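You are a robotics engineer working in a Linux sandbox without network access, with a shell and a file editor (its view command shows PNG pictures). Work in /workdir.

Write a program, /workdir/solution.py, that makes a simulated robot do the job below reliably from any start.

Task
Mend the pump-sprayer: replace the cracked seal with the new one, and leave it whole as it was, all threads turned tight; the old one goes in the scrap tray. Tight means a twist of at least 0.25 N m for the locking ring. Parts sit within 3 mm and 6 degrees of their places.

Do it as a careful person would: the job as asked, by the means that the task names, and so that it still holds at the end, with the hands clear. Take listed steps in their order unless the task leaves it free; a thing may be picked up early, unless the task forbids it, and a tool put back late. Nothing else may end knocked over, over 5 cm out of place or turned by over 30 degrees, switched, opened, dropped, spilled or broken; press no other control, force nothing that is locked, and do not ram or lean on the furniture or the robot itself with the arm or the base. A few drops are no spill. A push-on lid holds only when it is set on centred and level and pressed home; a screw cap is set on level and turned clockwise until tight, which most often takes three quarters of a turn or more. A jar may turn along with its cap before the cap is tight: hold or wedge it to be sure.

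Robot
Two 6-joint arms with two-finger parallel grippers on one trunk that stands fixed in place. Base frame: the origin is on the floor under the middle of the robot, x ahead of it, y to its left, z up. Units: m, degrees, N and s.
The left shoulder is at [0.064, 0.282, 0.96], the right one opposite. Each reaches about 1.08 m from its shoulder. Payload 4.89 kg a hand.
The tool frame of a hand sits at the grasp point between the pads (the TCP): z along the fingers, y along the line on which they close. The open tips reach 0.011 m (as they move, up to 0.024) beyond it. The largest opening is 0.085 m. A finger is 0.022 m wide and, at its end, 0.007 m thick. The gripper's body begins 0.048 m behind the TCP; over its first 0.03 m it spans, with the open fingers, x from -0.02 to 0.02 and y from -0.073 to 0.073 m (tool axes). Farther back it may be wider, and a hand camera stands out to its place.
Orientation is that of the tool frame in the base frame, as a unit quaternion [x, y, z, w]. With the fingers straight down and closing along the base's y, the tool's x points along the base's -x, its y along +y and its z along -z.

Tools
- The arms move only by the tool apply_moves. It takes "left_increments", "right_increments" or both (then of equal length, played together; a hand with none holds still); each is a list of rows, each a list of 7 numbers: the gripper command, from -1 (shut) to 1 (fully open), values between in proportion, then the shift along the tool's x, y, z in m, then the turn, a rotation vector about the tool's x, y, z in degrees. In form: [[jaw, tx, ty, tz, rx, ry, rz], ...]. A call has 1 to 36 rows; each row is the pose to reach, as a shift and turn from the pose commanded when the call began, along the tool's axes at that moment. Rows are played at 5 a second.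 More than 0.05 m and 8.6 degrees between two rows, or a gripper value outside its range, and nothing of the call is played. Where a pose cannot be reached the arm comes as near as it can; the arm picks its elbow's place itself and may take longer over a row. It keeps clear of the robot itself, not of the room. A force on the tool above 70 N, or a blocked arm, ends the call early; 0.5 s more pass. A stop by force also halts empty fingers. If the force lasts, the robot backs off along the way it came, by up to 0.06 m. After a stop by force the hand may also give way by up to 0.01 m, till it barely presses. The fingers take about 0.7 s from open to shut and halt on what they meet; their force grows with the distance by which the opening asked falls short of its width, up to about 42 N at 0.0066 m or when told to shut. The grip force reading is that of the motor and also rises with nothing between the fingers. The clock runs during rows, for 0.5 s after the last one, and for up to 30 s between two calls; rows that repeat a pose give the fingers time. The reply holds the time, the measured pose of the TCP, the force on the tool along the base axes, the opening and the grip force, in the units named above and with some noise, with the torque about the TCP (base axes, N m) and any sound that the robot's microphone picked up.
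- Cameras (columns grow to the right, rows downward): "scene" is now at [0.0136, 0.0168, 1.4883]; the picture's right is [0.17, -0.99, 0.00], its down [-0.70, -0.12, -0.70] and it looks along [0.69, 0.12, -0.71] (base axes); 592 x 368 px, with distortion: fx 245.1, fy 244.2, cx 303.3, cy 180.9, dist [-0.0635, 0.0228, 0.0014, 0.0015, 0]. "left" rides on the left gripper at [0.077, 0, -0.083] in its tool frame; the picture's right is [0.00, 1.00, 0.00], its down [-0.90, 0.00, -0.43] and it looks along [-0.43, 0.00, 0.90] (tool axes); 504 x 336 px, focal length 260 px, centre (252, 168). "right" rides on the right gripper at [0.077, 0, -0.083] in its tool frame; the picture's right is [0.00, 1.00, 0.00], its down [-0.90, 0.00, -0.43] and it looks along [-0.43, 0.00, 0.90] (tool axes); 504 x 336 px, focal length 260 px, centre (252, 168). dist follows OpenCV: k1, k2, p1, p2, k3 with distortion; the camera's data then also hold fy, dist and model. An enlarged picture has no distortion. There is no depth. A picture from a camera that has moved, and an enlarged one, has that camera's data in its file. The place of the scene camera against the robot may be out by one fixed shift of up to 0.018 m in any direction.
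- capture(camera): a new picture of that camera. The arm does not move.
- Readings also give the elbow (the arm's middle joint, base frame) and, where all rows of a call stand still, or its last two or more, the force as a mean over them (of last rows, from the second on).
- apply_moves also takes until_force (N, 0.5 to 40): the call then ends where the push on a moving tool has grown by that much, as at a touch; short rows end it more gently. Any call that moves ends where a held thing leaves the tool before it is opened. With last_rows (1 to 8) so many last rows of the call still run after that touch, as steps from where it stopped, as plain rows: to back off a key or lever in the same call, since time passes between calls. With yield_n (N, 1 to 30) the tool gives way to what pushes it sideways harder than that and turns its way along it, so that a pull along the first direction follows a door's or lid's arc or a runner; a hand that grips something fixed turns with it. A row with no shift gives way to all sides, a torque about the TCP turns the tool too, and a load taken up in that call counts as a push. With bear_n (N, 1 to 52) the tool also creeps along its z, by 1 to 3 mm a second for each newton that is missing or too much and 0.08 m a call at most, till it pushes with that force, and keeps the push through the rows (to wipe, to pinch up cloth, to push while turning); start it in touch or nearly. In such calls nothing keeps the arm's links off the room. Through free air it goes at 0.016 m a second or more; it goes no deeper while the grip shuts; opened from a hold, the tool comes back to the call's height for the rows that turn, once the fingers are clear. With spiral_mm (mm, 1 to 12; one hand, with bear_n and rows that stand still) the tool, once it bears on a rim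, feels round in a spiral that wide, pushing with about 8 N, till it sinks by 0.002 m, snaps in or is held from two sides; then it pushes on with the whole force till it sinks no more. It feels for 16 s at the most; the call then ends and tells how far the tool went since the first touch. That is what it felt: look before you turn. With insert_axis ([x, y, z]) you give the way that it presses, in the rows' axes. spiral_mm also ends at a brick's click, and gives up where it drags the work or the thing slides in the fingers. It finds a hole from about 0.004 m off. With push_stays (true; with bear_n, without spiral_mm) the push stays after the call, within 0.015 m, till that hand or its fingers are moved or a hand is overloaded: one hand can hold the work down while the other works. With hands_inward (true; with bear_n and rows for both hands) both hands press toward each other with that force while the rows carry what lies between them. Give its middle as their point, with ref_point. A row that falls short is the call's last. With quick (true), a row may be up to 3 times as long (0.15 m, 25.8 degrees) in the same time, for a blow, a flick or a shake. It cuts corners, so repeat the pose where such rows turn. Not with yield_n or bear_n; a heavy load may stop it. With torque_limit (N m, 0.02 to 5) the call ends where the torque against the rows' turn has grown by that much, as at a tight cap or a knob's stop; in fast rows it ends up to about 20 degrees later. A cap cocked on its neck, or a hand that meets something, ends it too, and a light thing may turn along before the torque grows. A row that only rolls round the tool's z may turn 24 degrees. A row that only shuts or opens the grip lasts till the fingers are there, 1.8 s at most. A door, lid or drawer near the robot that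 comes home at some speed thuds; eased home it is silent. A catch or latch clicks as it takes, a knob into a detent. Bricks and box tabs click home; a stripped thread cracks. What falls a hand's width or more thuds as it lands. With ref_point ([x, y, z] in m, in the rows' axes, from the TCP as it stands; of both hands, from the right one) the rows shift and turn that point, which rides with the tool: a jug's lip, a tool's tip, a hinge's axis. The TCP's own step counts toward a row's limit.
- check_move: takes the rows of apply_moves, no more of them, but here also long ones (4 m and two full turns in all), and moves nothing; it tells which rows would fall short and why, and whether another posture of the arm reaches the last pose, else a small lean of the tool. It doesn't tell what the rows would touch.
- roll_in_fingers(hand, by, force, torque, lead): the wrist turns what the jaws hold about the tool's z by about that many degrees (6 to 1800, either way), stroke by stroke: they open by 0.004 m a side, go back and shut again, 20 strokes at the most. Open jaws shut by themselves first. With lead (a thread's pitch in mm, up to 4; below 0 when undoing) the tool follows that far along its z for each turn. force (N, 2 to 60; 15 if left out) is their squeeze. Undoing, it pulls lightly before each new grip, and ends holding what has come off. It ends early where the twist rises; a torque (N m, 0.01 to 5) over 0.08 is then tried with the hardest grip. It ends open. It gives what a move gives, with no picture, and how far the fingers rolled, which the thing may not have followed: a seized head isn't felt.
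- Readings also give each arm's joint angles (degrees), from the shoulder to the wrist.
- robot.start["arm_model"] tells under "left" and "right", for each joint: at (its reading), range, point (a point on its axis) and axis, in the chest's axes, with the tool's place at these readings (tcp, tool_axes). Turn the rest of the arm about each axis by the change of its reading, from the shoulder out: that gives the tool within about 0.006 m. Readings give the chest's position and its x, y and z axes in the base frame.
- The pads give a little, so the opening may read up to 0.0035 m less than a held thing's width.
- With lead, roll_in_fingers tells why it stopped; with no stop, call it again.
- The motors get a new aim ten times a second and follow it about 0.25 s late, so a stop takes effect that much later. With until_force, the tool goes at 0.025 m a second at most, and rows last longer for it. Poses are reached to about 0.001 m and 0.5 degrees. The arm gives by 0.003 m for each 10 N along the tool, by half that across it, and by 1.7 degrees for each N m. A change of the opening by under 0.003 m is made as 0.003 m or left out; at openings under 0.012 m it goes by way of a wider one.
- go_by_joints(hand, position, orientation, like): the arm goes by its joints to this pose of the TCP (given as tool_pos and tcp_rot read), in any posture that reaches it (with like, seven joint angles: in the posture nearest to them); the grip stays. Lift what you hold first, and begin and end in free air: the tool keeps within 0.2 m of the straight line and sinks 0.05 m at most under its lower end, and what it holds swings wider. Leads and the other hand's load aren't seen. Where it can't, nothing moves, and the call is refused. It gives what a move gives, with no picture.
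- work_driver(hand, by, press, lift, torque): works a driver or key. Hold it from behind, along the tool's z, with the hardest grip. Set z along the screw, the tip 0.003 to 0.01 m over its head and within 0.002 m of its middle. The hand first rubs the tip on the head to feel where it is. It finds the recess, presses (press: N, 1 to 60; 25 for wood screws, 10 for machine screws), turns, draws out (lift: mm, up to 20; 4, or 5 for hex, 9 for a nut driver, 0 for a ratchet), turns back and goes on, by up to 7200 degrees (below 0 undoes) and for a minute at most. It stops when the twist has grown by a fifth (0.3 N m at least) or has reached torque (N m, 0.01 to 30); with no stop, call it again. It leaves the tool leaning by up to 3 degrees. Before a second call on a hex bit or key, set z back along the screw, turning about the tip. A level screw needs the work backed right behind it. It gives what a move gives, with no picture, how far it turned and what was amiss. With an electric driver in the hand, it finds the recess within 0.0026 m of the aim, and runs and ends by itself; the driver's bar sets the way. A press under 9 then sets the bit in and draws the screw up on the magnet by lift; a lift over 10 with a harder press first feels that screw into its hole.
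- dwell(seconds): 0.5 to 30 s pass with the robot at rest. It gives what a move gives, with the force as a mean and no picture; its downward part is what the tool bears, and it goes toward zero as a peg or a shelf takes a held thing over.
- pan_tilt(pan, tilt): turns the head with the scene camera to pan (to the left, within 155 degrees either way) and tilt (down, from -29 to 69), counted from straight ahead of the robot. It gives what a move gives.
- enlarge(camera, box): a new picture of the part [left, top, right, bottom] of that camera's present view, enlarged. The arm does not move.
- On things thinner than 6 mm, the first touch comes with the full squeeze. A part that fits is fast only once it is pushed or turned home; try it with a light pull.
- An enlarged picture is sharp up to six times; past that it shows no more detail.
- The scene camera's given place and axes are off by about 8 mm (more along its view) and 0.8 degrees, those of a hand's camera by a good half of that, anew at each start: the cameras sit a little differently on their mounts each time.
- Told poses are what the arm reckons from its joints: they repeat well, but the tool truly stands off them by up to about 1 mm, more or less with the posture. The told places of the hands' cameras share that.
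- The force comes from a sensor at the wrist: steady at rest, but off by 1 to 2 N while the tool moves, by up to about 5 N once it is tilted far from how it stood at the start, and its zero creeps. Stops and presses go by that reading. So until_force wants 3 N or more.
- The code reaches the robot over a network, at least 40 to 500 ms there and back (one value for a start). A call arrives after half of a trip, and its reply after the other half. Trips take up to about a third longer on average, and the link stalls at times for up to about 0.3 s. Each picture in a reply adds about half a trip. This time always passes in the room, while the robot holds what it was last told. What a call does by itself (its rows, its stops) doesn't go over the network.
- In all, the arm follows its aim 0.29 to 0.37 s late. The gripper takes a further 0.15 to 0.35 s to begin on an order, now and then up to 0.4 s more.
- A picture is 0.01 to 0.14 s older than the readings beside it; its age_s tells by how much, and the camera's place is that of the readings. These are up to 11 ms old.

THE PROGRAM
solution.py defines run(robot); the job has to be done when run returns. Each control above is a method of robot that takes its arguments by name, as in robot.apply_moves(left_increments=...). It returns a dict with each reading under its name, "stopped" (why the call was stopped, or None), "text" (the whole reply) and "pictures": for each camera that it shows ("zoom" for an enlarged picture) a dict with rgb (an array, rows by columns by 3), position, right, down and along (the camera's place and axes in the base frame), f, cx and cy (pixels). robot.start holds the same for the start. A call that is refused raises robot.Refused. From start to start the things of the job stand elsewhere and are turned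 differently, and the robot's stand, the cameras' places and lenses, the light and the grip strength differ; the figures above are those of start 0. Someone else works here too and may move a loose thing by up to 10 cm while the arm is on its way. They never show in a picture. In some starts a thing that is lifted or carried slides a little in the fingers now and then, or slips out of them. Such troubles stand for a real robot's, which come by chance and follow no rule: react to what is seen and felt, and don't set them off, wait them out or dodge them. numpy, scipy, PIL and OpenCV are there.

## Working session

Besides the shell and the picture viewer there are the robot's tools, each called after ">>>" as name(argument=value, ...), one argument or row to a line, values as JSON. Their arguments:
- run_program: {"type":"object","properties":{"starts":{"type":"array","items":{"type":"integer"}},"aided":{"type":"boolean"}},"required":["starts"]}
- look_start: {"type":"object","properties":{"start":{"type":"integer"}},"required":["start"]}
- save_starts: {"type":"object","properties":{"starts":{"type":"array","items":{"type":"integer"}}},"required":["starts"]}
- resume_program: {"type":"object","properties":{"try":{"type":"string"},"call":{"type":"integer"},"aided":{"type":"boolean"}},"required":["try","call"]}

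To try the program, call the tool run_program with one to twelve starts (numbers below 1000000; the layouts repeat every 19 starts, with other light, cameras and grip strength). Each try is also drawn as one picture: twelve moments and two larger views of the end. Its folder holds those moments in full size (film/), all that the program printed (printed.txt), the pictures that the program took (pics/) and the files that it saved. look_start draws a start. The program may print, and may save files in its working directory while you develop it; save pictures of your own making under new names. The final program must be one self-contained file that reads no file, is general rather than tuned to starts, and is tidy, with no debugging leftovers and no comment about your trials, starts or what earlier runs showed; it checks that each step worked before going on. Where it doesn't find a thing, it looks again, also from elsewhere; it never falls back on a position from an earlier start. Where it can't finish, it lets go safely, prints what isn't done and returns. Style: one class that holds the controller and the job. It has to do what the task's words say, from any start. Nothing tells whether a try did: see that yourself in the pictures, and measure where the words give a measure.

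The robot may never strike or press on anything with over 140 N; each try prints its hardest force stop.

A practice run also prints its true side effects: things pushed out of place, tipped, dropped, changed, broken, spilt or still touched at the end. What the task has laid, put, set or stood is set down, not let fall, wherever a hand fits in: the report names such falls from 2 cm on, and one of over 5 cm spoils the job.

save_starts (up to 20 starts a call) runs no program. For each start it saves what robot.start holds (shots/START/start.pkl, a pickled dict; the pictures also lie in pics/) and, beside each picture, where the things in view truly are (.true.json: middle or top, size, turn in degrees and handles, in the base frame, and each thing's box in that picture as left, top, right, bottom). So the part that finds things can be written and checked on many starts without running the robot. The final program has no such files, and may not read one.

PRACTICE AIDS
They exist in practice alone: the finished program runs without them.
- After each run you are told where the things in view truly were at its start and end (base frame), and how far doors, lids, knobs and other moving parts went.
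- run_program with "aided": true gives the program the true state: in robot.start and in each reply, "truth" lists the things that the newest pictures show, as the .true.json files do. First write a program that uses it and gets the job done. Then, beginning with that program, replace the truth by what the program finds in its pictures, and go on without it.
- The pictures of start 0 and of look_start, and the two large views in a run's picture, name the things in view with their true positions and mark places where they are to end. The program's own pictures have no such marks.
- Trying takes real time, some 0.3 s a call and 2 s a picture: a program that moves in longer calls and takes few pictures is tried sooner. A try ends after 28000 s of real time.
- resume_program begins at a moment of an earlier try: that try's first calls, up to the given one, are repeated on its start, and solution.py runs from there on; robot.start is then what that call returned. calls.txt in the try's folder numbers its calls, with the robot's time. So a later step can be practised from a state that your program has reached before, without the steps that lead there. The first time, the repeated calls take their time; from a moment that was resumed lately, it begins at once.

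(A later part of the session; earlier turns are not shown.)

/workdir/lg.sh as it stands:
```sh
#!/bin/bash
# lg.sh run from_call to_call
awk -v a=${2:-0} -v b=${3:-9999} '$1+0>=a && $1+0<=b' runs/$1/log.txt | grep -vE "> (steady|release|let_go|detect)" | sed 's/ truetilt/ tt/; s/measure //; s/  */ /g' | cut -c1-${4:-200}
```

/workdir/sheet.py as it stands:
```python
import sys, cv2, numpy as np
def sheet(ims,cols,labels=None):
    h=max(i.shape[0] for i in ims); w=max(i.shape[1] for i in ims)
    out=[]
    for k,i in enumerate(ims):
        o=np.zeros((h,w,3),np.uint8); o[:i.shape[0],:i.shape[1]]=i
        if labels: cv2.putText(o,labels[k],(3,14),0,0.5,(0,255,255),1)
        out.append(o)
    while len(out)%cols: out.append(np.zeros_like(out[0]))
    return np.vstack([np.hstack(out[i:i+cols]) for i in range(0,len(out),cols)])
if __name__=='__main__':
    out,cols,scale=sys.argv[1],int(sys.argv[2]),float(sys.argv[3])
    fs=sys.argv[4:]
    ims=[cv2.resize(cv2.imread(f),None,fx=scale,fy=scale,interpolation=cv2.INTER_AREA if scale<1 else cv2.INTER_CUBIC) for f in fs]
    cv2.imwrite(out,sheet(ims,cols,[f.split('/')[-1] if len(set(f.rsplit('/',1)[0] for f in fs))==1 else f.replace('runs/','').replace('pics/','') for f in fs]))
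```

```bash
cd /workdir; R=runs/050_start384; python3 sheet.py tmp/s.png 3 1 $R/m165_oldseal.jpg $R/m171_tray.jpg $R/m172_oldseal.jpg $R/m178_oldseal.jpg $R/m178_tray_FAIL.jpg $R/m180_oldseal_FAIL.jpg; cat src/d_survey.py
```

```text
    def agreement(self, views, frames, points, colours):
        """For each frame and each of a thing's points, how far the views show its colour there."""
        if len(frames) > 2000:
            return np.vstack([self.agreement(views, half, points, colours) for half in np.array_split(frames, 2)])
        carried = apply(frames, points)
        agreeing, seen = np.zeros(carried.shape[:2]), np.ones(carried.shape[:2])
        for view in views:
            pixels = self.project(view, carried)
            for colour in set(colours):
                values = self.sample(view['masks'][colour], pixels[:, colours == colour])
                agreeing[:, colours == colour] += np.nan_to_num(values)
                seen[:, colours == colour] += np.isfinite(values)
        return agreeing / seen

    def excusing(self, view, name):
        """A view without what may hide a thing or pass for it: the fingers, their load, the tank, the block."""
        tip, half = self.fingertip(view['opening']), view['opening'] / 2
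        finger = np.array([(x, half + y, z) for x in (-0.018, 0.018)
                           for y, z in ((0, tip), (0.012, tip), (-0.025, -0.06), (0.04, -0.05))])
        covers = [apply(view['tool'], finger * (1, side, 1)) for side in (-1, 1)]
        covers += [self.skin([part])[0] for part in self.held(view['hand']) if part != name]
        if name != 'tank':
            covers.append(apply(self.where('tank'), np.vstack([circle(0.055, h, 24) for h in (0, 0.11)])))
        if name == 'old seal':
            covers.append(self.skin(['block'])[0])
        covered = np.zeros(view['raw'].shape[:2], np.uint8)
        for points in covers:
            cv2.fillConvexPoly(covered, cv2.convexHull(np.int32(self.project(view, points).clip(-3000, 3000))), 1)
        masks = {colour: np.where((covered > 0) & ~(mask & (colour == 'blue')), np.float16('nan'), mask)
                 for colour, mask in view['masks'].items()}
        return dict(view, masks=masks)

    def search(self, name, views, spots):
        """Put a thing's model where its colours best match the views, trying these spots."""
        random = np.random.default_rng(0)
        views = [self.excusing(view, name) for view in views]
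        points, colours = self.skin(self.group(name))
        eyes = apply(self.where(name), np.array([(0, 0.3, 0.6), (0, -0.3, 0.6)]))
        outer = ~np.all([self.hidden(eye, points, self.group(name), skip=3) for eye in eyes], 0)
        weight = np.array([np.sum(outer & (colours == colour)) + 10.0 for colour in colours]) ** -0.7 * outer
        chosen = random.choice(len(points), 100, p=weight / weight.sum())
        points, colours = apply(np.linalg.inv(self.where(name)), points[chosen]), colours[chosen]
        halo = circle(np.hypot(*points[:, :2].T).max() + 0.03, 0, 12)
        points, colours = np.vstack([points, halo]), np.r_[colours, [self.shapes[name]['skin'][0][0]] * 12]
        votes = np.r_[np.full(100, 1 / 100), np.full(12, -0.5 / 12)]

        def frames(trials):
            return frame(np.column_stack([trials[:, :2], np.full(len(trials), self.counter)]),
                         trials[:, 2:] * UP)

        def best(trials, count):
            return trials[np.argsort(-self.agreement(views, frames(trials), points, colours) @ votes)[:count]]

        def turned(places, yaws):
            return np.array([(*place[:2], yaw) for place in places for yaw in yaws])

        trials = best(turned(spots, (0, 45, 90, 135) if name in BOXES else (0,)), 30)
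        trials = best(turned(trials, range(0, 360, 6)), 20)
        for step in (0.004, 0.002, 0.001):
            nearby = trials + random.normal(size=(60, len(trials), 3)) * step * (1, 1, 1000)
            nearby[::3] += (0, 0, 180)
            trials = best(np.vstack([trials, *nearby]), 20)
        self.attach(name, None, frames(trials[:1])[0])

    def orient(self, views):
        """Turn the tank's model till its handle and nozzle lie on those in the views; tell whether they do."""
        points, colours = zip(*[(point, colour) for colour, _, start, end in TUBES for point in
                                line((start[0], 0, start[1]), (end[0], 0, end[1]), 4) / 1000])
        frames = self.where('tank') @ frame(np.zeros((180, 3)), np.outer(np.arange(180) * 2, UP))
        points, colours = apply(frames, np.array(points)), np.array(colours)
        hits, seen = np.zeros(180), np.zeros(180)
        for view in views:
            visible = self.visible(view, points.reshape(-1, 3)).reshape(180, -1)
            for colour in set(colours):
                values = self.sample(view['masks'][colour], self.project(view, points[:, colours == colour]))
                hits += (np.nan_to_num(values) * visible[:, colours == colour]).sum(1)
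            seen += visible.sum(1)
        best = np.argmax(ndimage.gaussian_filter1d(hits - 0.4 * seen, 1.5, mode='wrap'))
        self.attach('tank', None, frames[best])
        return hits[best] > max(0.45 * seen[best], 12)

    def coloured_share(self, name, views, white='white'):
        """The share of a thing's visible points that have their colour within a millimetre in the views."""
        points, colours = self.skin(self.group(name))
        stride = min(3, len(points) // 300 + 1)
        points, colours = points[::stride], np.where(colours == 'white', white, colours)[::stride]
        values = []
        for view in views:
            seen = self.visible(view, points, skip=2)
            for colour in set(colours[seen]):
                around = points[seen & (colours == colour), None] + circle(0.001, 0, 4)
                values.extend(np.nan_to_num(self.sample(view['masks'][colour], self.project(view, around))).max(1))
        return np.mean(values) if len(values) > 15 else 0.0

    def measure(self, name, views, spread=(0.003, 0.003, 0.001, 0, 0, 3), least=0.5):
        """Fit a standing thing's model to the views and tell whether the thing is really there. If it
        isn't, the model stays as it was."""
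        parent, offset = self.places[name]
        start, outcomes = levelled(offset).copy(), []
        if name in CLOSE_UP:
            start[2, 3] = self.counter
        for yaw in (0, 180) if self.group(name) == ['block'] else (0,):
            self.places[name] = (parent, start @ frame((0, 0, 0), UP * yaw))
            outcomes.append((self.fit(name, views, spread), self.places[name]))
        edges, self.places[name] = max(outcomes, key=lambda outcome: outcome[0])
        if (edges > least and self.coloured_share(name, views) > 0.55
                and (name != 'tank' or self.coloured_share(name, views, 'plain white') > 0.35)):
            return True
        self.places[name] = (parent, offset)
        return False

    def measure_held(self, name, view):
        """Find how a part lies in the fingers, where it may have slid; tell whether that worked."""
        hand, offset = self.places[name]
        squash, across = np.eye(4), offset[1, :3]
        if name == 'new seal':
            squash[:3, :3] -= np.outer(across, across) * (1 - view['opening'] / 0.045)
        best, grip = (0.5, offset), frame(UP * GRIPS[name].depth)
        for slide, turn in ((0, 0), *itertools.product((-0.006, 0, 0.006), (-14, 0, 14))):
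            self.places[name] = (hand, grip @ frame(UP * slide, (0, turn, 0)) @ np.linalg.inv(grip) @ offset @ squash)
            edges = self.fit(name, [view], (0.003, 0.0007, 0.003, 1, 5, 1), self.where(hand) @ grip)
            if edges > best[0] and self.coloured_share(name, [view]) > 0.5:
                best = (edges, self.places[name][1] @ np.linalg.inv(squash))
            if best[0] > 0.78:
                break
        self.places[name] = (hand, best[1])
        return best[0] > 0.5

    def detect(self, name, views, spots):
        """Search the views for a thing that stands at one of these spots; tell whether it is there."""
        before, least = self.places[name], 0.5 if name in CLOSE_UP else 0.62
        for _ in range(3):
            if len(spots) == 0:
                break
            self.search(name, views, spots)
            self.fit(name, views, (0.003, 0.003, 0.001, 0, 0, 3))
            self.search(name, views, self.where(name)[None, :3, 3])
            if (name != 'tank' or self.orient(views)) and self.measure(name, views, least=least):
                return True
            spots = spots[np.linalg.norm(spots - self.where(name)[:3, 3], axis=1) > 0.04]
        self.places[name] = before
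        return False

    # ------------------------------------------------------------------ calibration and the map

    def calibrate(self, hand, views, doubt):
        """Find a camera's true mount from the counter's pattern, as seen from several sides, and the
        counter's height, which may be off by `doubt`. False if the views have too little in common."""
        features = []
        for view in views:
            grey = cv2.normalize(view['image'].mean(2), None, 0, 255, cv2.NORM_MINMAX).astype(np.uint8)
            marks, looks = cv2.SIFT_create(3000, contrastThreshold=0.015,
                                           enable_precise_upscale=True).detectAndCompute(grey, None)
            if len(marks) > 30:
                flat = (np.array([mark.pt for mark in marks]) + 0.5 - view['centre']) / view['f']
                features.append((view['told'], np.column_stack([flat, np.ones(len(flat))]), looks))
        pairs = []
        for (told_a, rays_a, looks_a), (told_b, rays_b, looks_b) in itertools.combinations(features, 2):
            index = np.array([(a.queryIdx, a.trainIdx) for a, b in cv2.BFMatcher().knnMatch(looks_a, looks_b, 2)
                              if a.distance < 0.8 * b.distance])
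            if len(index) >= 20:
                a, b = rays_a[index[:, 0]], rays_b[index[:, 1]]
                flat = cv2.findHomography(a[:, :2], b[:, :2], cv2.RANSAC, 0.005)[1].ravel() > 0
                if flat.sum() >= 20:
                    pairs.append((told_a, a[flat], told_b, b[flat]))
        if len(pairs) < 4:
            return False

        def on_counter(x, told, rays):
            camera = told @ frame(x[:3], x[3:6])
            rays = rays @ camera[:3, :3].T
            return camera[:2, 3] + rays[:, :2] * (self.counter + doubt * x[6] - camera[2, 3]) / rays[:, 2:]

        def misfit(x):
            gaps = [(on_counter(x, *pair[:2]) - on_counter(x, *pair[2:])).ravel() / 0.0007
                    * min(1, np.sqrt(60 / len(pair[1]))) for pair in pairs]
            return np.concatenate(gaps + [x[:3] / 0.005, x[3:6] / 0.6, x[6:]])

        result = least_squares(misfit, np.zeros(7), loss='soft_l1', x_scale=(0.001,) * 3 + (0.06,) * 4)
        if np.median(np.abs(result.fun)) > 1:
            return False
        self.mounts[hand] = frame(result.x[:3], result.x[3:6])
        self.counter += doubt * result.x[6]
        return True

    def bare_counter(self, views):
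        """The map's cells where two views of one camera show the same pattern at the counter's height."""
        def local(image):
            return cv2.blur(image, (11, 11))

        patterns = []
        for view in views:
            grey = self.sample(view['image'].mean(2), self.project(view, self.cells + UP * self.counter))
            pattern = np.nan_to_num(grey - ndimage.uniform_filter(np.nan_to_num(grey), 7))
            patterns.append(pattern * ndimage.binary_erosion(np.isfinite(grey), iterations=4))
        bare = np.zeros(self.room.shape, bool)
        for (view_a, a), (view_b, b) in itertools.combinations(zip(views, patterns), 2):
            if view_a['hand'] == view_b['hand']:
                alike = local(a * b) / np.sqrt((local(a * a) + 1e-4) * (local(b * b) + 1e-4))
                bare |= ndimage.binary_opening(alike > 0.55, iterations=6)
        labels = ndimage.label(bare)[0]
        largest = labels == np.argmax(np.bincount(labels.ravel(), minlength=2)[1:]) + 1
        return ndimage.binary_erosion(ndimage.binary_fill_holes(largest), iterations=5)

    def chart(self, bare):
        """Note how much room there is at each cell, and take whatever lies behind the counter's
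        free part, such as a wall or a leaflet, to rise steeply from it."""
        things = cKDTree(self.skin(self.places)[0][:, :2])
        under = things.query(self.cells[..., :2], distance_upper_bound=0.02)[0] < 1
        free = ndimage.binary_fill_holes(ndimage.binary_closing(bare | under, iterations=8))
        self.room = ndimage.distance_transform_edt(free) * CELL
        beyond = ndimage.distance_transform_edt(~free) * CELL
        behind = np.maximum.accumulate(free, axis=0) & ~free & (beyond < 0.25)
        heights = self.counter + np.minimum(2.5 * beyond, 0.28)
        self.fixtures = (self.cells + UP * heights[..., None])[::3, ::3][behind[::3, ::3]]

    def spots(self, room, near=None, within=1.0, every=4):
        """Places on the counter with that much room, within some distance of a point."""
        spots = self.cells[::every, ::every][self.room[::every, ::every] >= room] + UP * self.counter
        return spots if near is None else spots[np.linalg.norm((spots - near)[:, :2], axis=1) < within]
```

View /workdir/tmp/s.png

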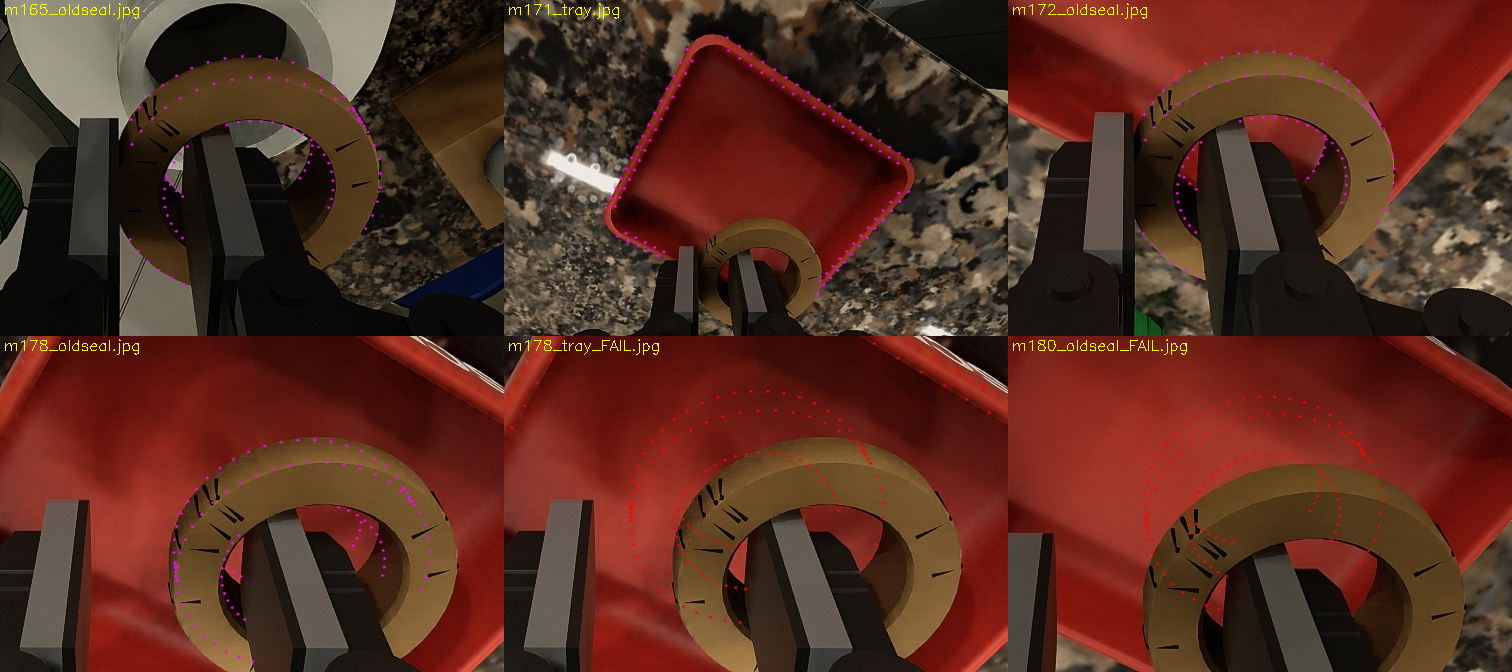

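```bash
cd /workdir; for r in runs/04[5-9]_* runs/050_*; do echo "== $r"; grep -A12 "> strip" $r/log.txt | grep -E "guarded|old seal|!!" | head -7 | sed 's/measure //; s/  */ /g; s/lean/l/; s/ at \[[^]]*\]//' | cut -c1-150; done 2>/dev/null | head -130
```

```text
== runs/045_start229
== runs/046_start229
== runs/047_start229
== runs/048_start202
 162 482.2 > strip left old seal
 163 484.6 guarded left free short [-0.1 0.1 0.1] z 938.7 F [-0.1 -0.1 0. ]
 165 487.5 old seal on tray: ok e0.80 c0.88 l 0.5 moved [ 0.7 0.9 -1.9] err [ 1.9 0. -3.1] truetilt 0 rel [ 0.1 -1.6 1.5] 
 167 490.1 old seal on tray: ok e0.71 c0.77 l 0.5 moved [ 0.1 0.1 -1.5] err [ 2.1 0. -4.7] truetilt 0 rel [ 0.1 -1.7 0. ] 
 169 503.1 guarded left free short [ 0.1 -0.3 0.4] z 982.2 F [-0.2 -0.3 0.1]
 172 508.8 guarded left free short [0.2 0.1 0.3] z 935.9 F [0.2 0.4 0.2]
== runs/048_start205
 162 471.2 > strip left old seal
 163 473.6 guarded left free short [0.3 0.1 4.8] z 937.5 F [-1.7 1.5 13. ]
 165 476.1 old seal on tray: ok e0.74 c0.80 l 0.2 moved [ 0.2 0.3 -0.3] err [ 1. 1.5 -1.6] truetilt 0 rel [-0.1 -0.3 3. ] 
 167 478.5 old seal on tray: ok e0.75 c0.81 l 0.4 moved [ 0.2 0.3 -0.6] err [ 1.1 1.4 -2.5] truetilt 0 rel [ 0. -0.6 2.5] 
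 169 488.9 guarded left free short [-0. 1. 0.1] z 981.6 F [-0.7 0.2 0.2]
 172 494.1 guarded left free short [-0.2 -0.1 0.3] z 936.0 F [0. 0.5 0.5]
== runs/048_start222
 180 490.5 > strip left old seal
 181 492.7 guarded left free short [ 0.1 -0.4 4.4] z 937.9 F [-1. 0. 9.6]
 183 495.1 old seal on tray: ok e0.89 c0.92 l 0.1 moved [ 1.1 1.3 -1.9] err [ 0.8 -0.1 -2.6] truetilt 0 rel [0. 1.7 1.8] 
 185 497.1 old seal on tray: ok e0.88 c0.92 l 0.3 moved [ 0.4 0.1 -1.1] err [ 0.9 0.1 -4.2] truetilt 0 rel [0.2 2.1 0.7] 
 187 505.0 guarded left free short [-0. 0.1 -0.1] z 980.4 F [0. 0.3 1.3]
 190 509.8 guarded left free short [0.2 0. 0.3] z 935.8 F [-0.1 0.3 0.3]
== runs/048_start224
 161 444.5 > strip left old seal
 162 446.7 guarded left free short [-0.7 0.2 3.9] z 938.3 F [-0.4 0.4 9.8]
 164 449.2 old seal on tray: ok e0.82 c0.79 l 0.4 moved [ 0.2 0.3 -0.3] err [ 1.1 2. -1.2] truetilt 0 rel [-0.7 -0.5 2.6] 
 166 451.3 old seal on tray: ok e0.79 c0.79 l 0.1 moved [ 0.5 0.7 -1.1] err [ 0.8 1.9 -1.7] truetilt 0 rel [-0.6 -1.4 1.6] 
 168 461.3 guarded left free short [ 0. 0. -0.5] z 981.1 F [ 0.3 -0.1 1.1]
 171 466.4 guarded left free short [ 0.1 -0. -0.6] z 936.0 F [-0.1 -0.7 0.6]
== runs/048_start229
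 162 417.0 > strip left old seal
 163 419.1 guarded left free short [ 0.8 -0.7 3.3] z 937.4 F [-1.2 0.9 9.2]
 165 421.3 old seal on tray: ok e0.85 c0.92 l 0.1 moved [ 0.3 0.2 -0.6] err [ 1.3 1.1 -3. ] truetilt 0 rel [ 0.2 -0.3 1.4] 
 167 423.1 old seal on tray: ok e0.80 c0.89 l 0.2 moved [ 0.4 0.2 -1.1] err [ 1.3 1.2 -4.3] truetilt 0 rel [ 0.3 -0.7 0.3] 
 169 435.4 guarded left free short [ 0.8 -0.7 -0.3] z 980.9 F [-0.1 -0.1 -0.1]
 172 440.0 guarded left free short [-0.1 0.1 -0.1] z 935.6 F [-0.7 0.2 -0.2]
== runs/048_start239
 199 571.1 > strip left old seal
 200 573.4 guarded left free short [ 0.1 -0.1 5.2] z 937.8 F [-2.5 1.7 13.7]
 202 575.7 old seal on tray: ok e0.84 c0.96 l 0.3 moved [ 0.1 0. -0.3] err [ 1.3 -0.1 -1.2] truetilt 0 rel [-0.7 0. 2.6] 
 204 578.1 old seal on tray: ok e0.75 c0.87 l 0.3 moved [ 0.5 0.3 -1.1] err [ 2.1 0.1 -3.3] truetilt 0 rel [-1.1 -0.4 1.4] 
 206 591.0 guarded left free short [-0.3 1. 0.3] z 981.4 F [0.5 0.1 0.6]
 209 596.4 guarded left free short [0.3 0.2 0. ] z 936.1 F [0. 0.1 0.7]
== runs/048_start240
 161 423.9 > strip left old seal
 162 425.7 guarded left stop short [ 0.2 -0.1 4.7] z 937.5 F [-1.4 0.7 2. ]
 164 428.1 old seal on tray: ok e0.78 c0.88 l 0.4 moved [ 0.6 -0.2 -0.8] err [ 1.3 0.2 -2.9] truetilt 0 rel [-0.6 -0.7 1.9] 
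 166 430.0 old seal on tray: ok e0.74 c0.81 l 0.5 moved [ 0.3 -0.1 -0.8] err [ 1.4 0.3 -3.8] truetilt 0 rel [-0.9 -0.9 1.1] 
 168 442.2 guarded left free short [-0.2 0.7 0.4] z 981.7 F [-0.6 0.1 0.3]
 171 447.0 guarded left free short [ 0.1 -0. -0.3] z 935.4 F [-0.6 0.5 0.6]
== runs/048_start243
 166 433.3 > strip left old seal
 167 435.4 guarded left free short [ 1.1 -1.1 5.1] z 939.3 F [2.9 0.4 8.4]
 169 437.5 old seal on tray: ok e0.85 c0.93 l 0.6 moved [ 0.3 0.5 -0.8] err [ 1.6 1.6 -1.9] truetilt 0 rel [ 0. -1.1 2.1] 
 171 439.4 old seal on tray: ok e0.84 c0.89 l 0.4 moved [ 0.1 0.3 -1. ] err [ 1.6 1.2 -2.8] truetilt 0 rel [ 0.2 -1.3 1.1] 
 173 449.0 guarded left free short [ 0. 0. -0.1] z 981.8 F [ 0.5 0.6 -0.7]
 176 453.7 guarded left free short [-0.1 -0.3 -0.2] z 936.3 F [ 0.2 0.8 -0.7]
== runs/049_start239
== runs/050_start380
 188 556.4 > strip left old seal
 189 558.8 guarded left free short [ 0.5 -0.7 5.8] z 939.1 F [-1.5 0.8 13.5]
 191 561.2 old seal on tray: ok e0.62 c0.93 l 1.0 moved [ 6.4 -6.4 3.2] rel [-8.5 -4.2 6.6] 
 193 563.6 old seal on tray: FAIL e0.11 c-1.00 l 1.0 moved [0. 0. 0.] rel [-8.5 -4.2 6.6] 
 256 789.9 > strip left old seal
 257 792.3 guarded left free short [ 0.2 -0.6 4.3] z 939.9 F [-0.5 2.6 10.9]
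 259 794.8 old seal on tray: ok e0.55 c0.69 l 0.1 moved [ 0.4 0.5 -0.4] rel [ 0.1 -0.6 2.5] 
== runs/050_start381
 161 435.7 > strip left old seal
 162 437.8 guarded left free short [ 1. -0.7 4.4] z 937.8 F [-1.4 1.6 10.8]
 164 440.1 old seal on tray: ok e0.79 c0.86 l 0.1 moved [-0.1 -0.1 0.7] rel [-0.6 -0.1 1.6] 
 166 442.1 old seal on tray: ok e0.73 c0.78 l 0.6 moved [ 0.5 0.3 -0.8] rel [-0.5 -0.7 0.7] 
 168 454.7 guarded left free short [ 0.4 -0.6 0.5] z 981.9 F [-0.3 1.1 1.5]
== runs/050_start382
 161 445.0 > strip left old seal
 162 446.9 guarded left stop short [0.3 0.1 7.4] z 940.8 F [0. 0.4 0. ]
 164 449.0 old seal on tray: ok e0.81 c0.80 l 0.6 moved [-0.1 -0.2 -0.2] rel [-0. 0.4 3. ] 
 166 451.1 old seal on tray: ok e0.76 c0.73 l 1.0 moved [-0.2 -0.4 0. ] rel [-0.3 0.9 3. ] 
 168 463.9 guarded left free short [0.4 0.2 0. ] z 980.5 F [-0.2 -0.3 0.1]
== runs/050_start384
 175 515.3 > strip left old seal
 176 517.4 guarded left stop short [0.1 0. 7.9] z 940.8 F [-0.7 -0.2 0.7]
 178 519.6 old seal on tray: ok e0.52 c0.94 l 1.3 moved [-6.1 9.4 4.2] rel [-11.4 1.2 7.2] 
 180 522.1 old seal on tray: FAIL e0.25 c-1.00 l 1.3 moved [0. 0. 0.] rel [-11.4 1.2 7.2] 
== runs/050_start388
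 195 527.4 > strip left old seal
 196 529.5 guarded left free short [ 0.1 -0.2 5.3] z 938.1 F [-1.1 0.2 11.5]
 198 531.7 old seal on tray: ok e0.84 c0.91 l 0.4 moved [ 0.5 0.3 -0.6] rel [1. 0.7 2.2] 
 200 533.6 old seal on tray: ok e0.71 c0.81 l 0.3 moved [ 0.3 0.1 -0.8] rel [1.1 1. 1.4] 
 202 546.2 guarded left free short [-0.4 0.4 -0.3] z 980.6 F [ 1.2 -0.6 0.9]
== runs/050_start389
 165 449.4 > strip left old seal
 166 451.6 guarded left free short [0. 0.1 5.3] z 938.5 F [-1.4 2.7 12. ]
 168 453.7 old seal on tray: ok e0.82 c0.84 l 0.2 moved [ 0.1 1.4 -1.9] rel [ 0.2 -0.9 2.1] 
 170 455.7 old seal on tray: ok e0.83 c0.85 l 0.2 moved [ 0.3 0.5 -0.9] rel [ 0.3 -1.5 1.2] 
 174 464.0 guarded left free short [ 0.4 0. -0.2] z 936.2 F [-0.3 -0.2 -0.9]
== runs/050_start390
 161 463.9 > strip left old seal
 162 466.2 guarded left free short [ 1.5 -0.9 4.9] z 939.2 F [ 1.9 -1.9 10. ]
 164 468.8 old seal on tray: ok e0.78 c0.84 l 0.2 moved [ 0.3 0.2 -0.6] rel [ 0. -0.5 1.7] 
 166 471.1 old seal on tray: ok e0.79 c0.83 l 0.3 moved [ 0.7 0.5 -0.8] rel [ 0.2 -1.4 0.9] 
 170 480.4 guarded left free short [0.4 0.3 0.7] z 936.6 F [ 0.7 -1.4 1.4]
== runs/050_start391
 161 428.1 > strip left old seal
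 162 430.1 guarded left free short [ 0.3 -0.4 5. ] z 937.8 F [-1.9 1.4 12.5]
 164 432.4 old seal on tray: ok e0.86 c0.90 l 0.1 moved [ 0. 0.5 -0. ] rel [ 0.1 -0.8 1.8] 
 166 434.2 old seal on tray: ok e0.78 c0.81 l 0.3 moved [ 0.2 0.2 -0.5] rel [-0. -1.1 1.2] 
 168 446.6 guarded left free short [ 0.1 -0.3 0.4] z 982.2 F [ 0.5 -1.2 0.3]
== runs/050_start394
 148 411.7 > strip left old seal
 149 413.8 guarded left free short [0. 0.2 1.8] z 938.3 F [-1.5 1.1 5.8]
 151 416.1 old seal on tray: ok e0.83 c0.88 l 0.2 moved [-0.1 0. 0.3] rel [0. 0.2 1.4] 
 153 418.2 old seal on tray: ok e0.80 c0.88 l 0.3 moved [ 0.3 -0.1 -0.7] rel [0. 0.4 0.7] 
 155 431.7 guarded left free short [ 1.1 -0.1 0.4] z 981.7 F [-0.2 0.1 0.1]
== runs/050_start396
 147 416.6 > strip left old seal
 148 418.8 guarded left free short [ 0.1 -0.2 4. ] z 937.7 F [-2.5 0.1 10.5]
 150 421.1 old seal on tray: ok e0.79 c0.82 l 0.4 moved [ 0.8 -0.1 -1.2] rel [-0.1 -1.6 0.5] 
 152 423.1 old seal on tray: ok e0.82 c0.85 l 0.4 moved [0.1 0. 0.1] rel [-0. -1.7 0.6] 
 154 436.1 guarded left free short [-1.2 -0. 0.7] z 981.9 F [-0.6 -0.5 0.2]
```

```bash
cd /workdir; grep -n "transfer old seal" runs/050_start380/log.txt; ./lg.sh 050_start380 165 235 170 | grep -vE "travel|tank on|block on|ring on|new seal on" | head -70
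```

```text
171: 141  417.9  > transfer old seal tray
 169 486.0 old seal on tank: FAIL e0.00 c-1.00 at [ 672.2 65.5 1053.9] lean 0.0 moved [0. 0. 0.] rel [ 0. -0. 143.6] 
 169 486.0 tray on None: ok e0.94 c0.99 at [409.9 130.4 909.6] lean 0.0 moved [ 0.2 -0.7 -0.5] 
 169 486.0 old seal on tray: FAIL e0.53 c-1.00 at [409.9 130.4 913.9] lean 0.0 moved [0. 0. 0.] rel [0. 0. 4.3] 
 169 486.0 old seal on None: ok e0.85 c0.55 at [417.5 113.6 908.8] lean 0.0 moved [ 1.1 2.2 -1.1] 
 169 486.0 tray on None: ok e0.94 c0.99 at [409.9 130.3 909.5] lean 0.0 moved [-0. -0.1 -0.1] 
 169 486.0 > make_room
 169 486.0 > take old seal
 169 486.0 > grasp left old seal
 171 527.1 guarded left free short [0.7 1.2 0. ] z 983.4 F [-0.1 0.4 1.1]
 172 527.1 old seal on None: ok e0.63 c0.75 at [420.1 113.7 910. ] lean 0.3 moved [2.5 0. 1.2] 
 174 532.8 guarded left free short [-0.1 -0.1 0.1] z 938.6 F [-0.9 0.2 0. ]
 175 532.8 old seal on None: ok e0.63 c0.78 at [420.7 113.9 911. ] lean 0.2 moved [0.6 0.3 1.1] 
 177 537.2 grip left 0.0105 -> 0.012 N 3.5 F [-0.2 0.4 0.7]
 177 537.2 lift [0.0, 0.0, 30.0]
 178 540.2 guarded left free short [-0.3 0.3 -0.5] z 968.2 F [-0.4 0.3 -0.5]
 179 540.2 old seal on left: ok e0.71 c0.97 at [420.1 113.6 938.1] lean 2.5 moved [-0.2 -0.6 -2.4] rel [ 0.6 -16. 30.1] w 12.0 N 4.0
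 179 540.2 > set_down left old seal tray
 181 543.6 tray on None: ok e0.96 c0.97 at [411.1 130.8 910.2] lean 0.0 moved [1.2 0.4 0.7] 
 182 543.6 old seal on left: ok e0.71 c0.94 at [433.9 126.8 943.1] lean 13.9 moved [-0.8 -0.5 -0.6] rel [ 1.3 -16.6 30.7] w 12.0 N 3.5
 184 547.5 tray on None: ok e0.93 c0.88 at [411.2 131.3 909.9] lean 0.0 moved [ 0.1 0.5 -0.3] 
 185 547.5 old seal on left: ok e0.74 c0.89 at [434.5 128.4 945.8] lean 2.6 moved [-0.6 0.6 1.3] rel [ 1.6 -16.1 29.2] w 12.0 N 3.8
 187 554.2 guarded left stop short [ 0.6 -0.2 6.4] z 942.0 F [0.9 0.2 0.8]
 188 556.4 grip left 0.026 -> 0.026 N 0.1 F [1.2 0.5 0.7]
 188 556.4 > strip left old seal
 189 558.8 guarded left free short [ 0.5 -0.7 5.8] z 939.1 F [-1.5 0.8 13.5]
 191 561.2 tray on None: FAIL e0.45 c-1.00 at [411.2 131.3 909.9] lean 0.0 moved [0. 0. 0.] 
 191 561.2 old seal on tray: ok e0.62 c0.93 at [418.5 125.2 916.5] lean 1.0 moved [ 6.4 -6.4 3.2] rel [-8.5 -4.2 6.6] 
 193 563.6 tray on None: FAIL e0.19 c-1.00 at [411.2 131.3 909.9] lean 0.0 moved [0. 0. 0.] 
 193 563.6 old seal on tray: FAIL e0.11 c-1.00 at [418.5 125.2 916.5] lean 1.0 moved [0. 0. 0.] rel [-8.5 -4.2 6.6] 
 193 563.6 > review
 206 592.6 tray on None: ok e0.42 c0.77 at [410.4 131.6 909.5] lean 0.0 moved [-0.8 0.3 -0.4] 
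 206 592.6 > make_room
 206 592.6 > take old seal
 206 592.6 > grasp left old seal
 208 630.0 guarded left free short [ 0.7 -0.3 0.8] z 990.4 F [0. 0.7 0.2]
 209 630.0 tray on None: FAIL e0.18 c-1.00 at [410.4 131.6 909.5] lean 0.0 moved [0. 0. 0.] 
 209 630.0 old seal on tray: FAIL e0.09 c-1.00 at [417.7 125.5 916.1] lean 1.0 moved [0. 0. 0.] rel [-8.5 -4.2 6.6] 
 209 630.0 > find old seal
 213 638.8 old seal on tank: FAIL e0.00 c-1.00 at [ 672.4 66. 1053.9] lean 0.0 moved [0. 0. 0.] rel [ -0. -0. 143.3] 
 213 638.8 tray on None: ok e0.57 c0.75 at [415.1 129.9 910.1] lean 0.0 moved [ 4.7 -1.7 0.6] 
 213 638.8 old seal on tray: ok e0.86 c0.59 at [425.1 116.5 913.9] lean 5.3 moved [ 10. -13.4 0. ] rel [-16.3 -3.7 3.8] 
 216 663.3 guarded left free short [ 0.4 0.3 -0.3] z 988.3 F [0. 0.6 0.6]
 217 663.3 tray on None: FAIL e0.43 c-1.00 at [415.1 129.9 910.1] lean 0.0 moved [0. 0. 0.] 
 217 663.3 old seal on tray: ok e0.61 c0.74 at [426.3 115.6 910.8] lean 5.2 moved [ 1.1 -0.8 -3.1] rel [-17.6 -4.4 0.7] 
 219 669.0 guarded left free short [ 0.4 -0.1 0.5] z 943.9 F [-0.2 0.6 0.5]
 220 669.0 tray on None: ok e0.62 c0.82 at [415.2 130.1 909.9] lean 0.0 moved [ 0.1 0.2 -0.2] 
 220 669.0 old seal on tray: ok e0.62 c0.78 at [426.8 115.6 911. ] lean 4.8 moved [ 0.4 -0.2 0.5] rel [-17.9 -4.7 1.2] 
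 222 674.2 grip left 0.0105 -> 0.0091 N 20.7 F [-1. 1.1 6.5]
 222 674.2 lift [0.0, 0.0, 30.0]
 223 675.1 !! apply_moves ['stopped in row 1 (left hand): the held thing left the tool; the commanded pose is now the measured one']
 223 675.1 RAISE take RuntimeError('the left hand was stopped: stopped in row 1 (left hand): the held thing left the tool; the commanded pose is now the measured one')
 223 675.1 > review
```

```bash
cd /workdir; ./lg.sh 050_start380 141 160 190 | grep -vE "travel" | head -30; R=runs/050_start380; ls $R | grep -E "m1[45].*oldseal" ; python3 sheet.py tmp/s.png 3 1 $R/m14[4-9]_oldseal*.jpg $R/m15[0-9]_oldseal*.jpg $R/m185_oldseal.jpg $R/m191_oldseal.jpg
```

```text
 141 417.9 block on None: ok e0.94 c0.90 at [496.4 256.4 910.1] lean 0.0 moved [0.1 0. 0.3] 
 141 417.9 barrel on block: ok e0.95 c0.92 at [517.3 276.1 916.2] lean 0.2 moved [-0. 0.2 0.1] rel [28.7 -0.7 6. ] 
 141 417.9 > transfer old seal tray
 141 417.9 > take old seal
 141 417.9 > grasp left old seal
 143 425.8 guarded left free short [ 0. 0.1 -0.1] z 1127.7 F [-0.7 0.8 0.3]
 144 425.8 tank on None: ok e0.68 c0.88 at [672. 65.3 910.2] lean 0.0 moved [-0.3 0. -0.3] p0.73 
 144 425.8 old seal on tank: ok e0.84 c0.91 at [ 672.6 65.8 1053.8] lean 0.6 moved [ 0. 0.3 -0.2] rel [ -0.3 0.8 143.6] 
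 146 432.0 guarded left free short [-0.2 0. -0.8] z 1081.6 F [-0.6 1.2 0.8]
 147 432.0 tank on None: ok e0.77 c0.90 at [671.8 65.2 909.5] lean 0.0 moved [-0.2 -0.1 -0.7] p0.78 
 147 432.0 old seal on tank: ok e0.87 c0.93 at [ 672.5 65.4 1053.8] lean 0.0 moved [ 0. -0.3 0.6] rel [ -0. 0.7 144.2] 
 149 437.0 grip left 0.0105 -> 0.0123 N 7.3 F [-0.6 0.5 1.2]
 149 437.0 lift [0.0, 0.0, 30.0]
 150 440.0 guarded left free short [-0.3 -0.1 0.1] z 1112.7 F [0. 0. 0.]
 151 440.0 old seal on left: ok e0.89 c0.96 at [ 673.1 65.3 1082.8] lean 0.4 moved [ 0.9 0. -1.2] rel [-0.6 15.8 29.8] w 12.3 N 7.2
 152 442.9 grip right 0.06 -> 0.0604 N 0.1 F [ 0.6 -0.1 0.1]
 154 451.5 > set_down left old seal tray
 156 457.1 !! apply_moves ['heard: thud', 'stopped in row 1 (left hand): the held thing left the tool; the commanded pose is now the measured one']
 156 457.1 RAISE set_down RuntimeError('the left hand was stopped: stopped in row 1 (left hand): the held thing left the tool; the commanded pose is now the measured one')
 156 457.1 > review
m144_oldseal.jpg
m147_oldseal.jpg
m151_oldseal.jpg
```

View /workdir/tmp/s.png

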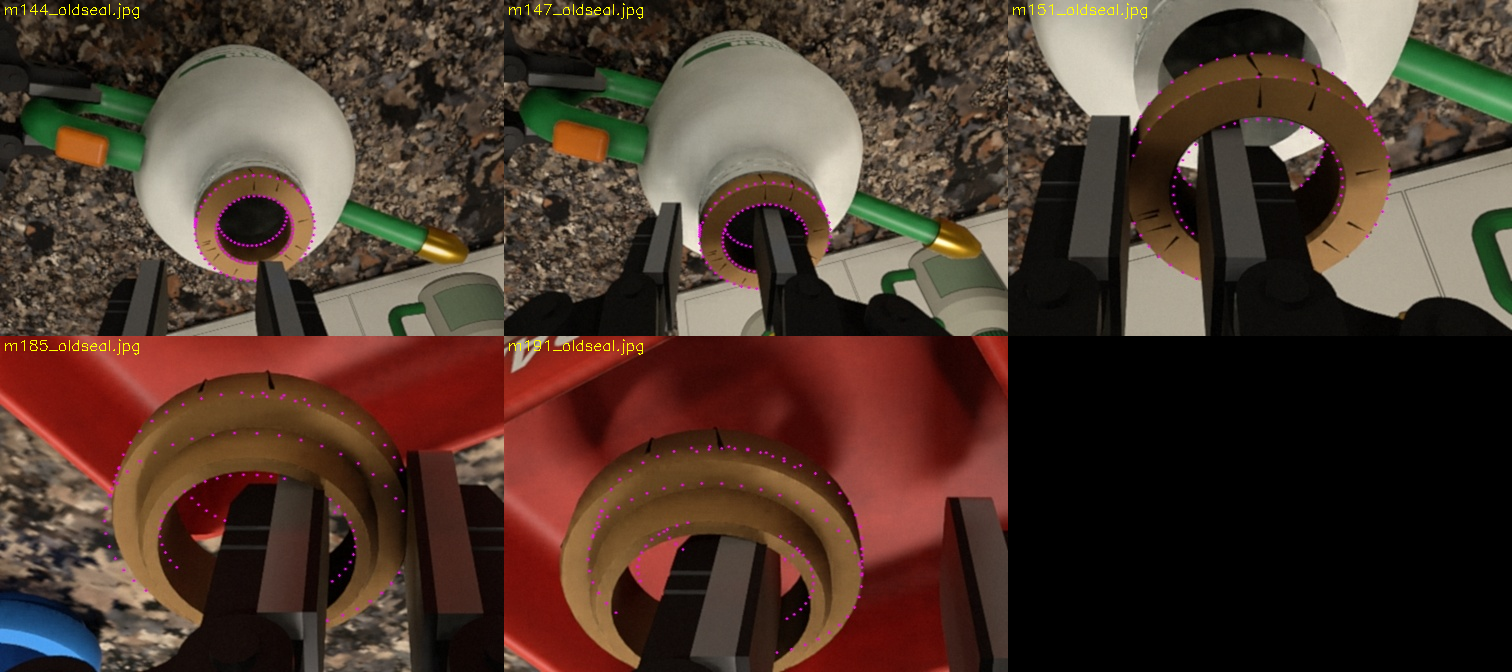

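```bash
cd /workdir; cat src/c_vision.py; ls runs/050_start380 | grep -vE "^m[0-9]|^state"; cat runs/050_start380/printed.txt
```

```text
    # ------------------------------------------------------------------ pictures

    @staticmethod
    def white_balance(picture):
        """Gains that make the palest of a picture's bright parts neutral."""
        pixels = cv2.blur(picture['rgb'].astype(np.float32) / 255, (5, 5)).reshape(-1, 3)
        pixels = pixels[pixels.max(1) < 0.95]
        pixels = pixels[pixels.max(1) >= np.percentile(pixels.max(1), 70)]
        paleness = pixels.min(1) / pixels.max(1)
        white = np.median(pixels[paleness >= np.percentile(paleness, 70)], axis=0)
        return white.mean() / white

    def colour_masks(self, camera, picture):
        """A picture, balanced and smoothed, and where it shows each of the known colours."""
        rgb = cv2.GaussianBlur(picture['rgb'].astype(np.float32) / 255 * self.gains[camera], (0, 0), 0.8)
        hsv = cv2.cvtColor(rgb, cv2.COLOR_RGB2HSV)
        hsv[..., 0] = (hsv[..., 0] + 60) % 360 - 60
        masks = {name: ((hsv >= low) & (hsv <= high)).all(-1) for name, (low, high) in COLOURS.items()}
        grey, window = np.sqrt(rgb).mean(2), (max(3, int(picture['f'] / 80)),) * 2
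        masks['plain white'] = masks['white'] & (cv2.blur(grey ** 2, window) - cv2.blur(grey, window) ** 2 < 0.02 ** 2)
        masks['dark'] = hsv[..., 2] < 0.6 * ndimage.maximum_filter(hsv[..., 2], int(picture['f'] / 12))
        return rgb, masks

    def develop(self, hand, picture):
        """A hand camera's picture with its calibrated place, its colour masks and the hand's state."""
        left, _, right = np.linalg.svd(np.column_stack([picture[k] for k in ('right', 'down', 'along')]))
        told = frame(picture['position'])
        told[:3, :3] = left @ right
        rgb, masks = self.colour_masks(hand, picture)
        self.brackets[hand] = np.linalg.inv(self.where(hand)) @ told
        return {'hand': hand, 'told': told, 'f': picture['f'], 'centre': (picture['cx'], picture['cy']),
                'image': np.sqrt(rgb), 'masks': masks, 'raw': picture['rgb'],
                'tool': self.where(hand), 'opening': self.read(hand, 'gripper_width')}

    def camera(self, view):
        """Calibrated frame of the camera that took a view."""
        return view['told'] @ self.mounts[view['hand']]

    def project(self, view, points):
        """Pixel coordinates (array indices) of points; far outside the picture when behind it."""
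        local = apply(np.linalg.inv(self.camera(view)), points)
        return local[..., :2] / np.maximum(local[..., 2:], 1e-4) * view['f'] + view['centre'] - 0.5

    @staticmethod
    def sample(image, pixels):
        """Values of an image at pixel coordinates, not a number outside it."""
        flat = np.clip(pixels, -9, 9999).astype(np.float32).reshape(-1, 2)
        padded = np.resize(flat, (len(flat) // 1024 + 1, 1024, 2))
        values = cv2.remap(np.asarray(image, np.float32), padded, None, cv2.INTER_LINEAR, borderValue=(np.nan,) * 4)
        return values.reshape(-1, *image.shape[2:])[:len(flat)].reshape(pixels.shape[:-1] + image.shape[2:])

    def capture(self, hand):
        return self.develop(hand, self.robot.capture(camera=hand)['pictures'][hand])

    def enlarge(self, hand, points):
        """A view of the part of a hand camera's picture that holds these points."""
        size = self.lenses[hand]['size']
        pixels = self.project(dict(self.lenses[hand], hand=hand, told=self.where(hand) @ self.brackets[hand]), points)
        share = np.clip((np.ptp(pixels, axis=0) + 36) / size, 0.2, 1).max()
        if share > 0.85:
            return self.capture(hand)
        corner = np.clip((pixels.min(0) + pixels.max(0) - share * size) / 2, 0, size * (1 - share))
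        box = [int(value) for value in (*corner, *corner + share * size)]
        return self.develop(hand, self.robot.enlarge(camera=hand, box=box)['pictures']['zoom'])

    def hidden(self, eye, points, things, skip=0):
        """Which points these things hide from an eye, not counting the first `skip` mm of the way."""
        sight = (eye - points) / np.linalg.norm(eye - points, axis=1, keepdims=True)
        steps = np.r_[np.arange(skip, 20), np.arange(20, 110, 2), np.arange(110, 300, 8)] / 1000
        rays = points[:, None] + sight[:, None] * steps[:, None]
        return np.any([self.inside(name, rays).any(-1) for name in things], axis=0)

    def visible(self, view, points, skip=0):
        """Which points are in the picture and hidden neither by a known thing nor by the fingers."""
        pixels = self.project(view, points)
        framed = ((pixels > 2) & (pixels < np.array(view['raw'].shape[1::-1]) - 3)).all(-1)
        eye = self.camera(view)[:3, 3]
        distance = np.linalg.norm(points - eye, axis=1, keepdims=True)
        shares = np.minimum(np.arange(0.05, 0.17, 0.002), distance - 0.002) / distance
        rays = eye + (points - eye)[:, None] * shares[..., None]
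        x, y, z = np.moveaxis(apply(np.linalg.inv(view['tool']), rays), -1, 0)
        gap, back = np.abs(y) - view['opening'] / 2, self.fingertip(view['opening']) - z
        finger = ((np.abs(x) < 0.012) & (back > -0.001) & (back < 0.08)
                  & (gap > 0) & (gap < 0.011 + 0.5 * np.maximum(back - 0.02, 0)))
        return framed & ~finger.any(-1) & ~self.hidden(eye, points, self.places, skip)

    def outline(self, view, names):
        """Points on the edges of things that a view should show, their directions and colours."""
        edges = []
        for name in names:
            where, shape = self.where(name), self.shapes[name]
            eye = apply(np.linalg.inv(where), self.camera(view)[None, :3, 3])[0]
            pieces = list(shape['rims'])
            for (colour, wall, normal), side in itertools.product(shape['walls'], (-1, 1)):
                cosine = (wall[0, 0] - normal[1] * (eye[2] - wall[0, 1]) / normal[0]) / np.hypot(*eye[:2])
                if abs(cosine) < 0.98:
                    plane = np.array([heading(bearing(eye) + side * np.degrees(np.arccos(cosine))), UP])
                    pieces.append((colour, wall @ plane, (wall + normal * 0.0007) @ plane,
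                                   np.tile((-normal[1], normal[0]) @ plane, (len(wall), 1))))
            for colour, radius, start, end in shape['tubes']:
                across = np.cross(end - start, eye - start)
                core = line(start, end, 0.002)
                for out in np.outer((-1, 1), across / np.linalg.norm(across)):
                    pieces.append((colour, core + out * radius, core, np.tile(end - start, (len(core), 1))))
            edges += [(apply(where, on), apply(where, off), along @ where[:3, :3].T, [colour] * len(on))
                      for colour, on, off, along in pieces]
        on, off, along, colours = (np.concatenate(column) for column in zip(*edges))
        seen = self.visible(view, off)
        return on[seen], along[seen] / np.linalg.norm(along[seen], axis=1, keepdims=True), colours[seen]

    def edge_evidence(self, view, names, pivot, reach):
        """For each expected edge point: how much the picture looks like that edge at each offset across
        it, and how far a shift (m) or a tilt (degrees) of the pivot frame carries it. Offsets
        count in mm, or in steps of two pixels where those are longer."""
        points, along, colours = self.outline(view, names)
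        pixels = self.project(view, points)
        tangent = self.project(view, points + along * 1e-4) - pixels
        tangent /= np.linalg.norm(tangent, axis=1, keepdims=True)
        distance = np.linalg.norm(points - self.camera(view)[:3, 3], axis=1, keepdims=True)
        scale = np.maximum(view['f'] / distance / 1000, 2)
        normal = tangent[:, ::-1] * (1, -1)
        motions = [np.tile(axis, (len(points), 1)) for axis in pivot[:3, :3].T]
        motions += [np.cross(axis, points - pivot[:3, 3]) * np.pi / 180 for axis in pivot[:3, :3].T]
        gain = np.column_stack([((self.project(view, points + motion * 1e-4) - pixels) * normal).sum(1)
                                for motion in motions]) * 1e4 / scale
        offsets = np.arange(-reach, reach + 0.01, EDGE_STEP)
        across = pixels[:, None] + (normal * scale)[:, None] * offsets[:, None]
        strips = [across[:, :, None] + (normal * side)[:, None, None]
                  + tangent[:, None, None] * np.array([-2, 0, 2])[:, None] for side in (-1, 1, -3, 3)]
        near, far = (self.sample(view['image'], strip).mean(2) for strip in strips[:2])
        step = np.linalg.norm(near - far, axis=-1)
        coloured = np.zeros_like(step)
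        for colour in set(colours):
            rows = colours == colour
            sides = [self.sample(view['masks'][colour], strip[rows]).mean(2) for strip in strips[2:]]
            coloured[rows] = np.maximum(*sides) ** 2
        evidence = np.nan_to_num(coloured * step ** 2 / (step ** 2 + 0.025 ** 2))
        peak = np.nan_to_num(step) * (evidence > 0.2)
        ridge = (peak >= ndimage.maximum_filter1d(peak, 5, axis=1)) * evidence
        return ridge, gain

    def fit(self, name, views, spread, pivot=None):
        """Move a thing's model till its edges lie on those in the views, starting within about `spread`
        (three shifts in m, three tilts in degrees) along the pivot's axes. Returns the share of the
        expected edges that were found."""
        names = self.group(name)
        spread = np.maximum(spread, 1e-6)
        moved = np.zeros(6)
        random = np.random.default_rng(0)
        for width in (1.0, 0.4, 0.15, 0.06, 0.03):
            about = self.where(name) if pivot is None else pivot
            reach = 2 + round(2500 * spread[:3].max() * width)
            ridge, gain = (np.vstack(part) for part in
                           zip(*[self.edge_evidence(view, names, about, reach) for view in views]))
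            if len(ridge) < 25:
                return 0.0
            blur = 0.25 + 0.5 * width
            offsets = np.arange(ridge.shape[1]) * EDGE_STEP - reach
            closeness = -0.5 * (np.arange(-12, 13) * EDGE_STEP / blur) ** 2
            response = np.exp(ndimage.grey_dilation(np.log(ridge + 1e-9), structure=closeness[None], mode='nearest'))
            best = np.zeros(6)
            for shrink in (1, 0.4, 0.15):
                trials = np.vstack([best, best + random.normal(size=(700, 6)) * spread * width * shrink])
                index = np.rint((trials @ gain.T + reach) / EDGE_STEP).clip(0, len(offsets) - 1).astype(int)
                support = response[np.arange(len(gain)), index].mean(1)
                best = trials[np.argmax(support - 0.004 * (((moved + trials) / spread) ** 2).sum(1))]
            for _ in range(4):
                weight = ridge * np.exp(-0.5 * ((offsets - (gain @ best)[:, None]) / blur) ** 2)
                found, weight = offsets[weight.argmax(1)], weight.max(1)
                normal = gain.T * weight
                best = np.linalg.solve(normal @ gain + np.diag(spread ** -2.0), normal @ found - moved / spread ** 2)
            moved += best
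            shift = about @ frame(best[:3], best[3:]) @ np.linalg.inv(about)
            self.attach(name, self.places[name][0], shift @ self.where(name))
        near = np.abs(offsets - (gain @ best)[:, None]) < 0.7
        return float(((ridge * near).max(1) > 0.3).mean())

calls.txt
film
film.png
log.txt
pics
printed.txt
solution.py
Trying again: the left hand was stopped: stopped in row 1 (left hand): the held thing left the tool; the commanded pose is now the measured one.
Trying again: the old seal does not sit right.
Trying again: the left hand was stopped: stopped in row 1 (left hand): the held thing left the tool; the commanded pose is now the measured one.
The sprayer has its new seal and is whole again; the old seal is in the tray.
```

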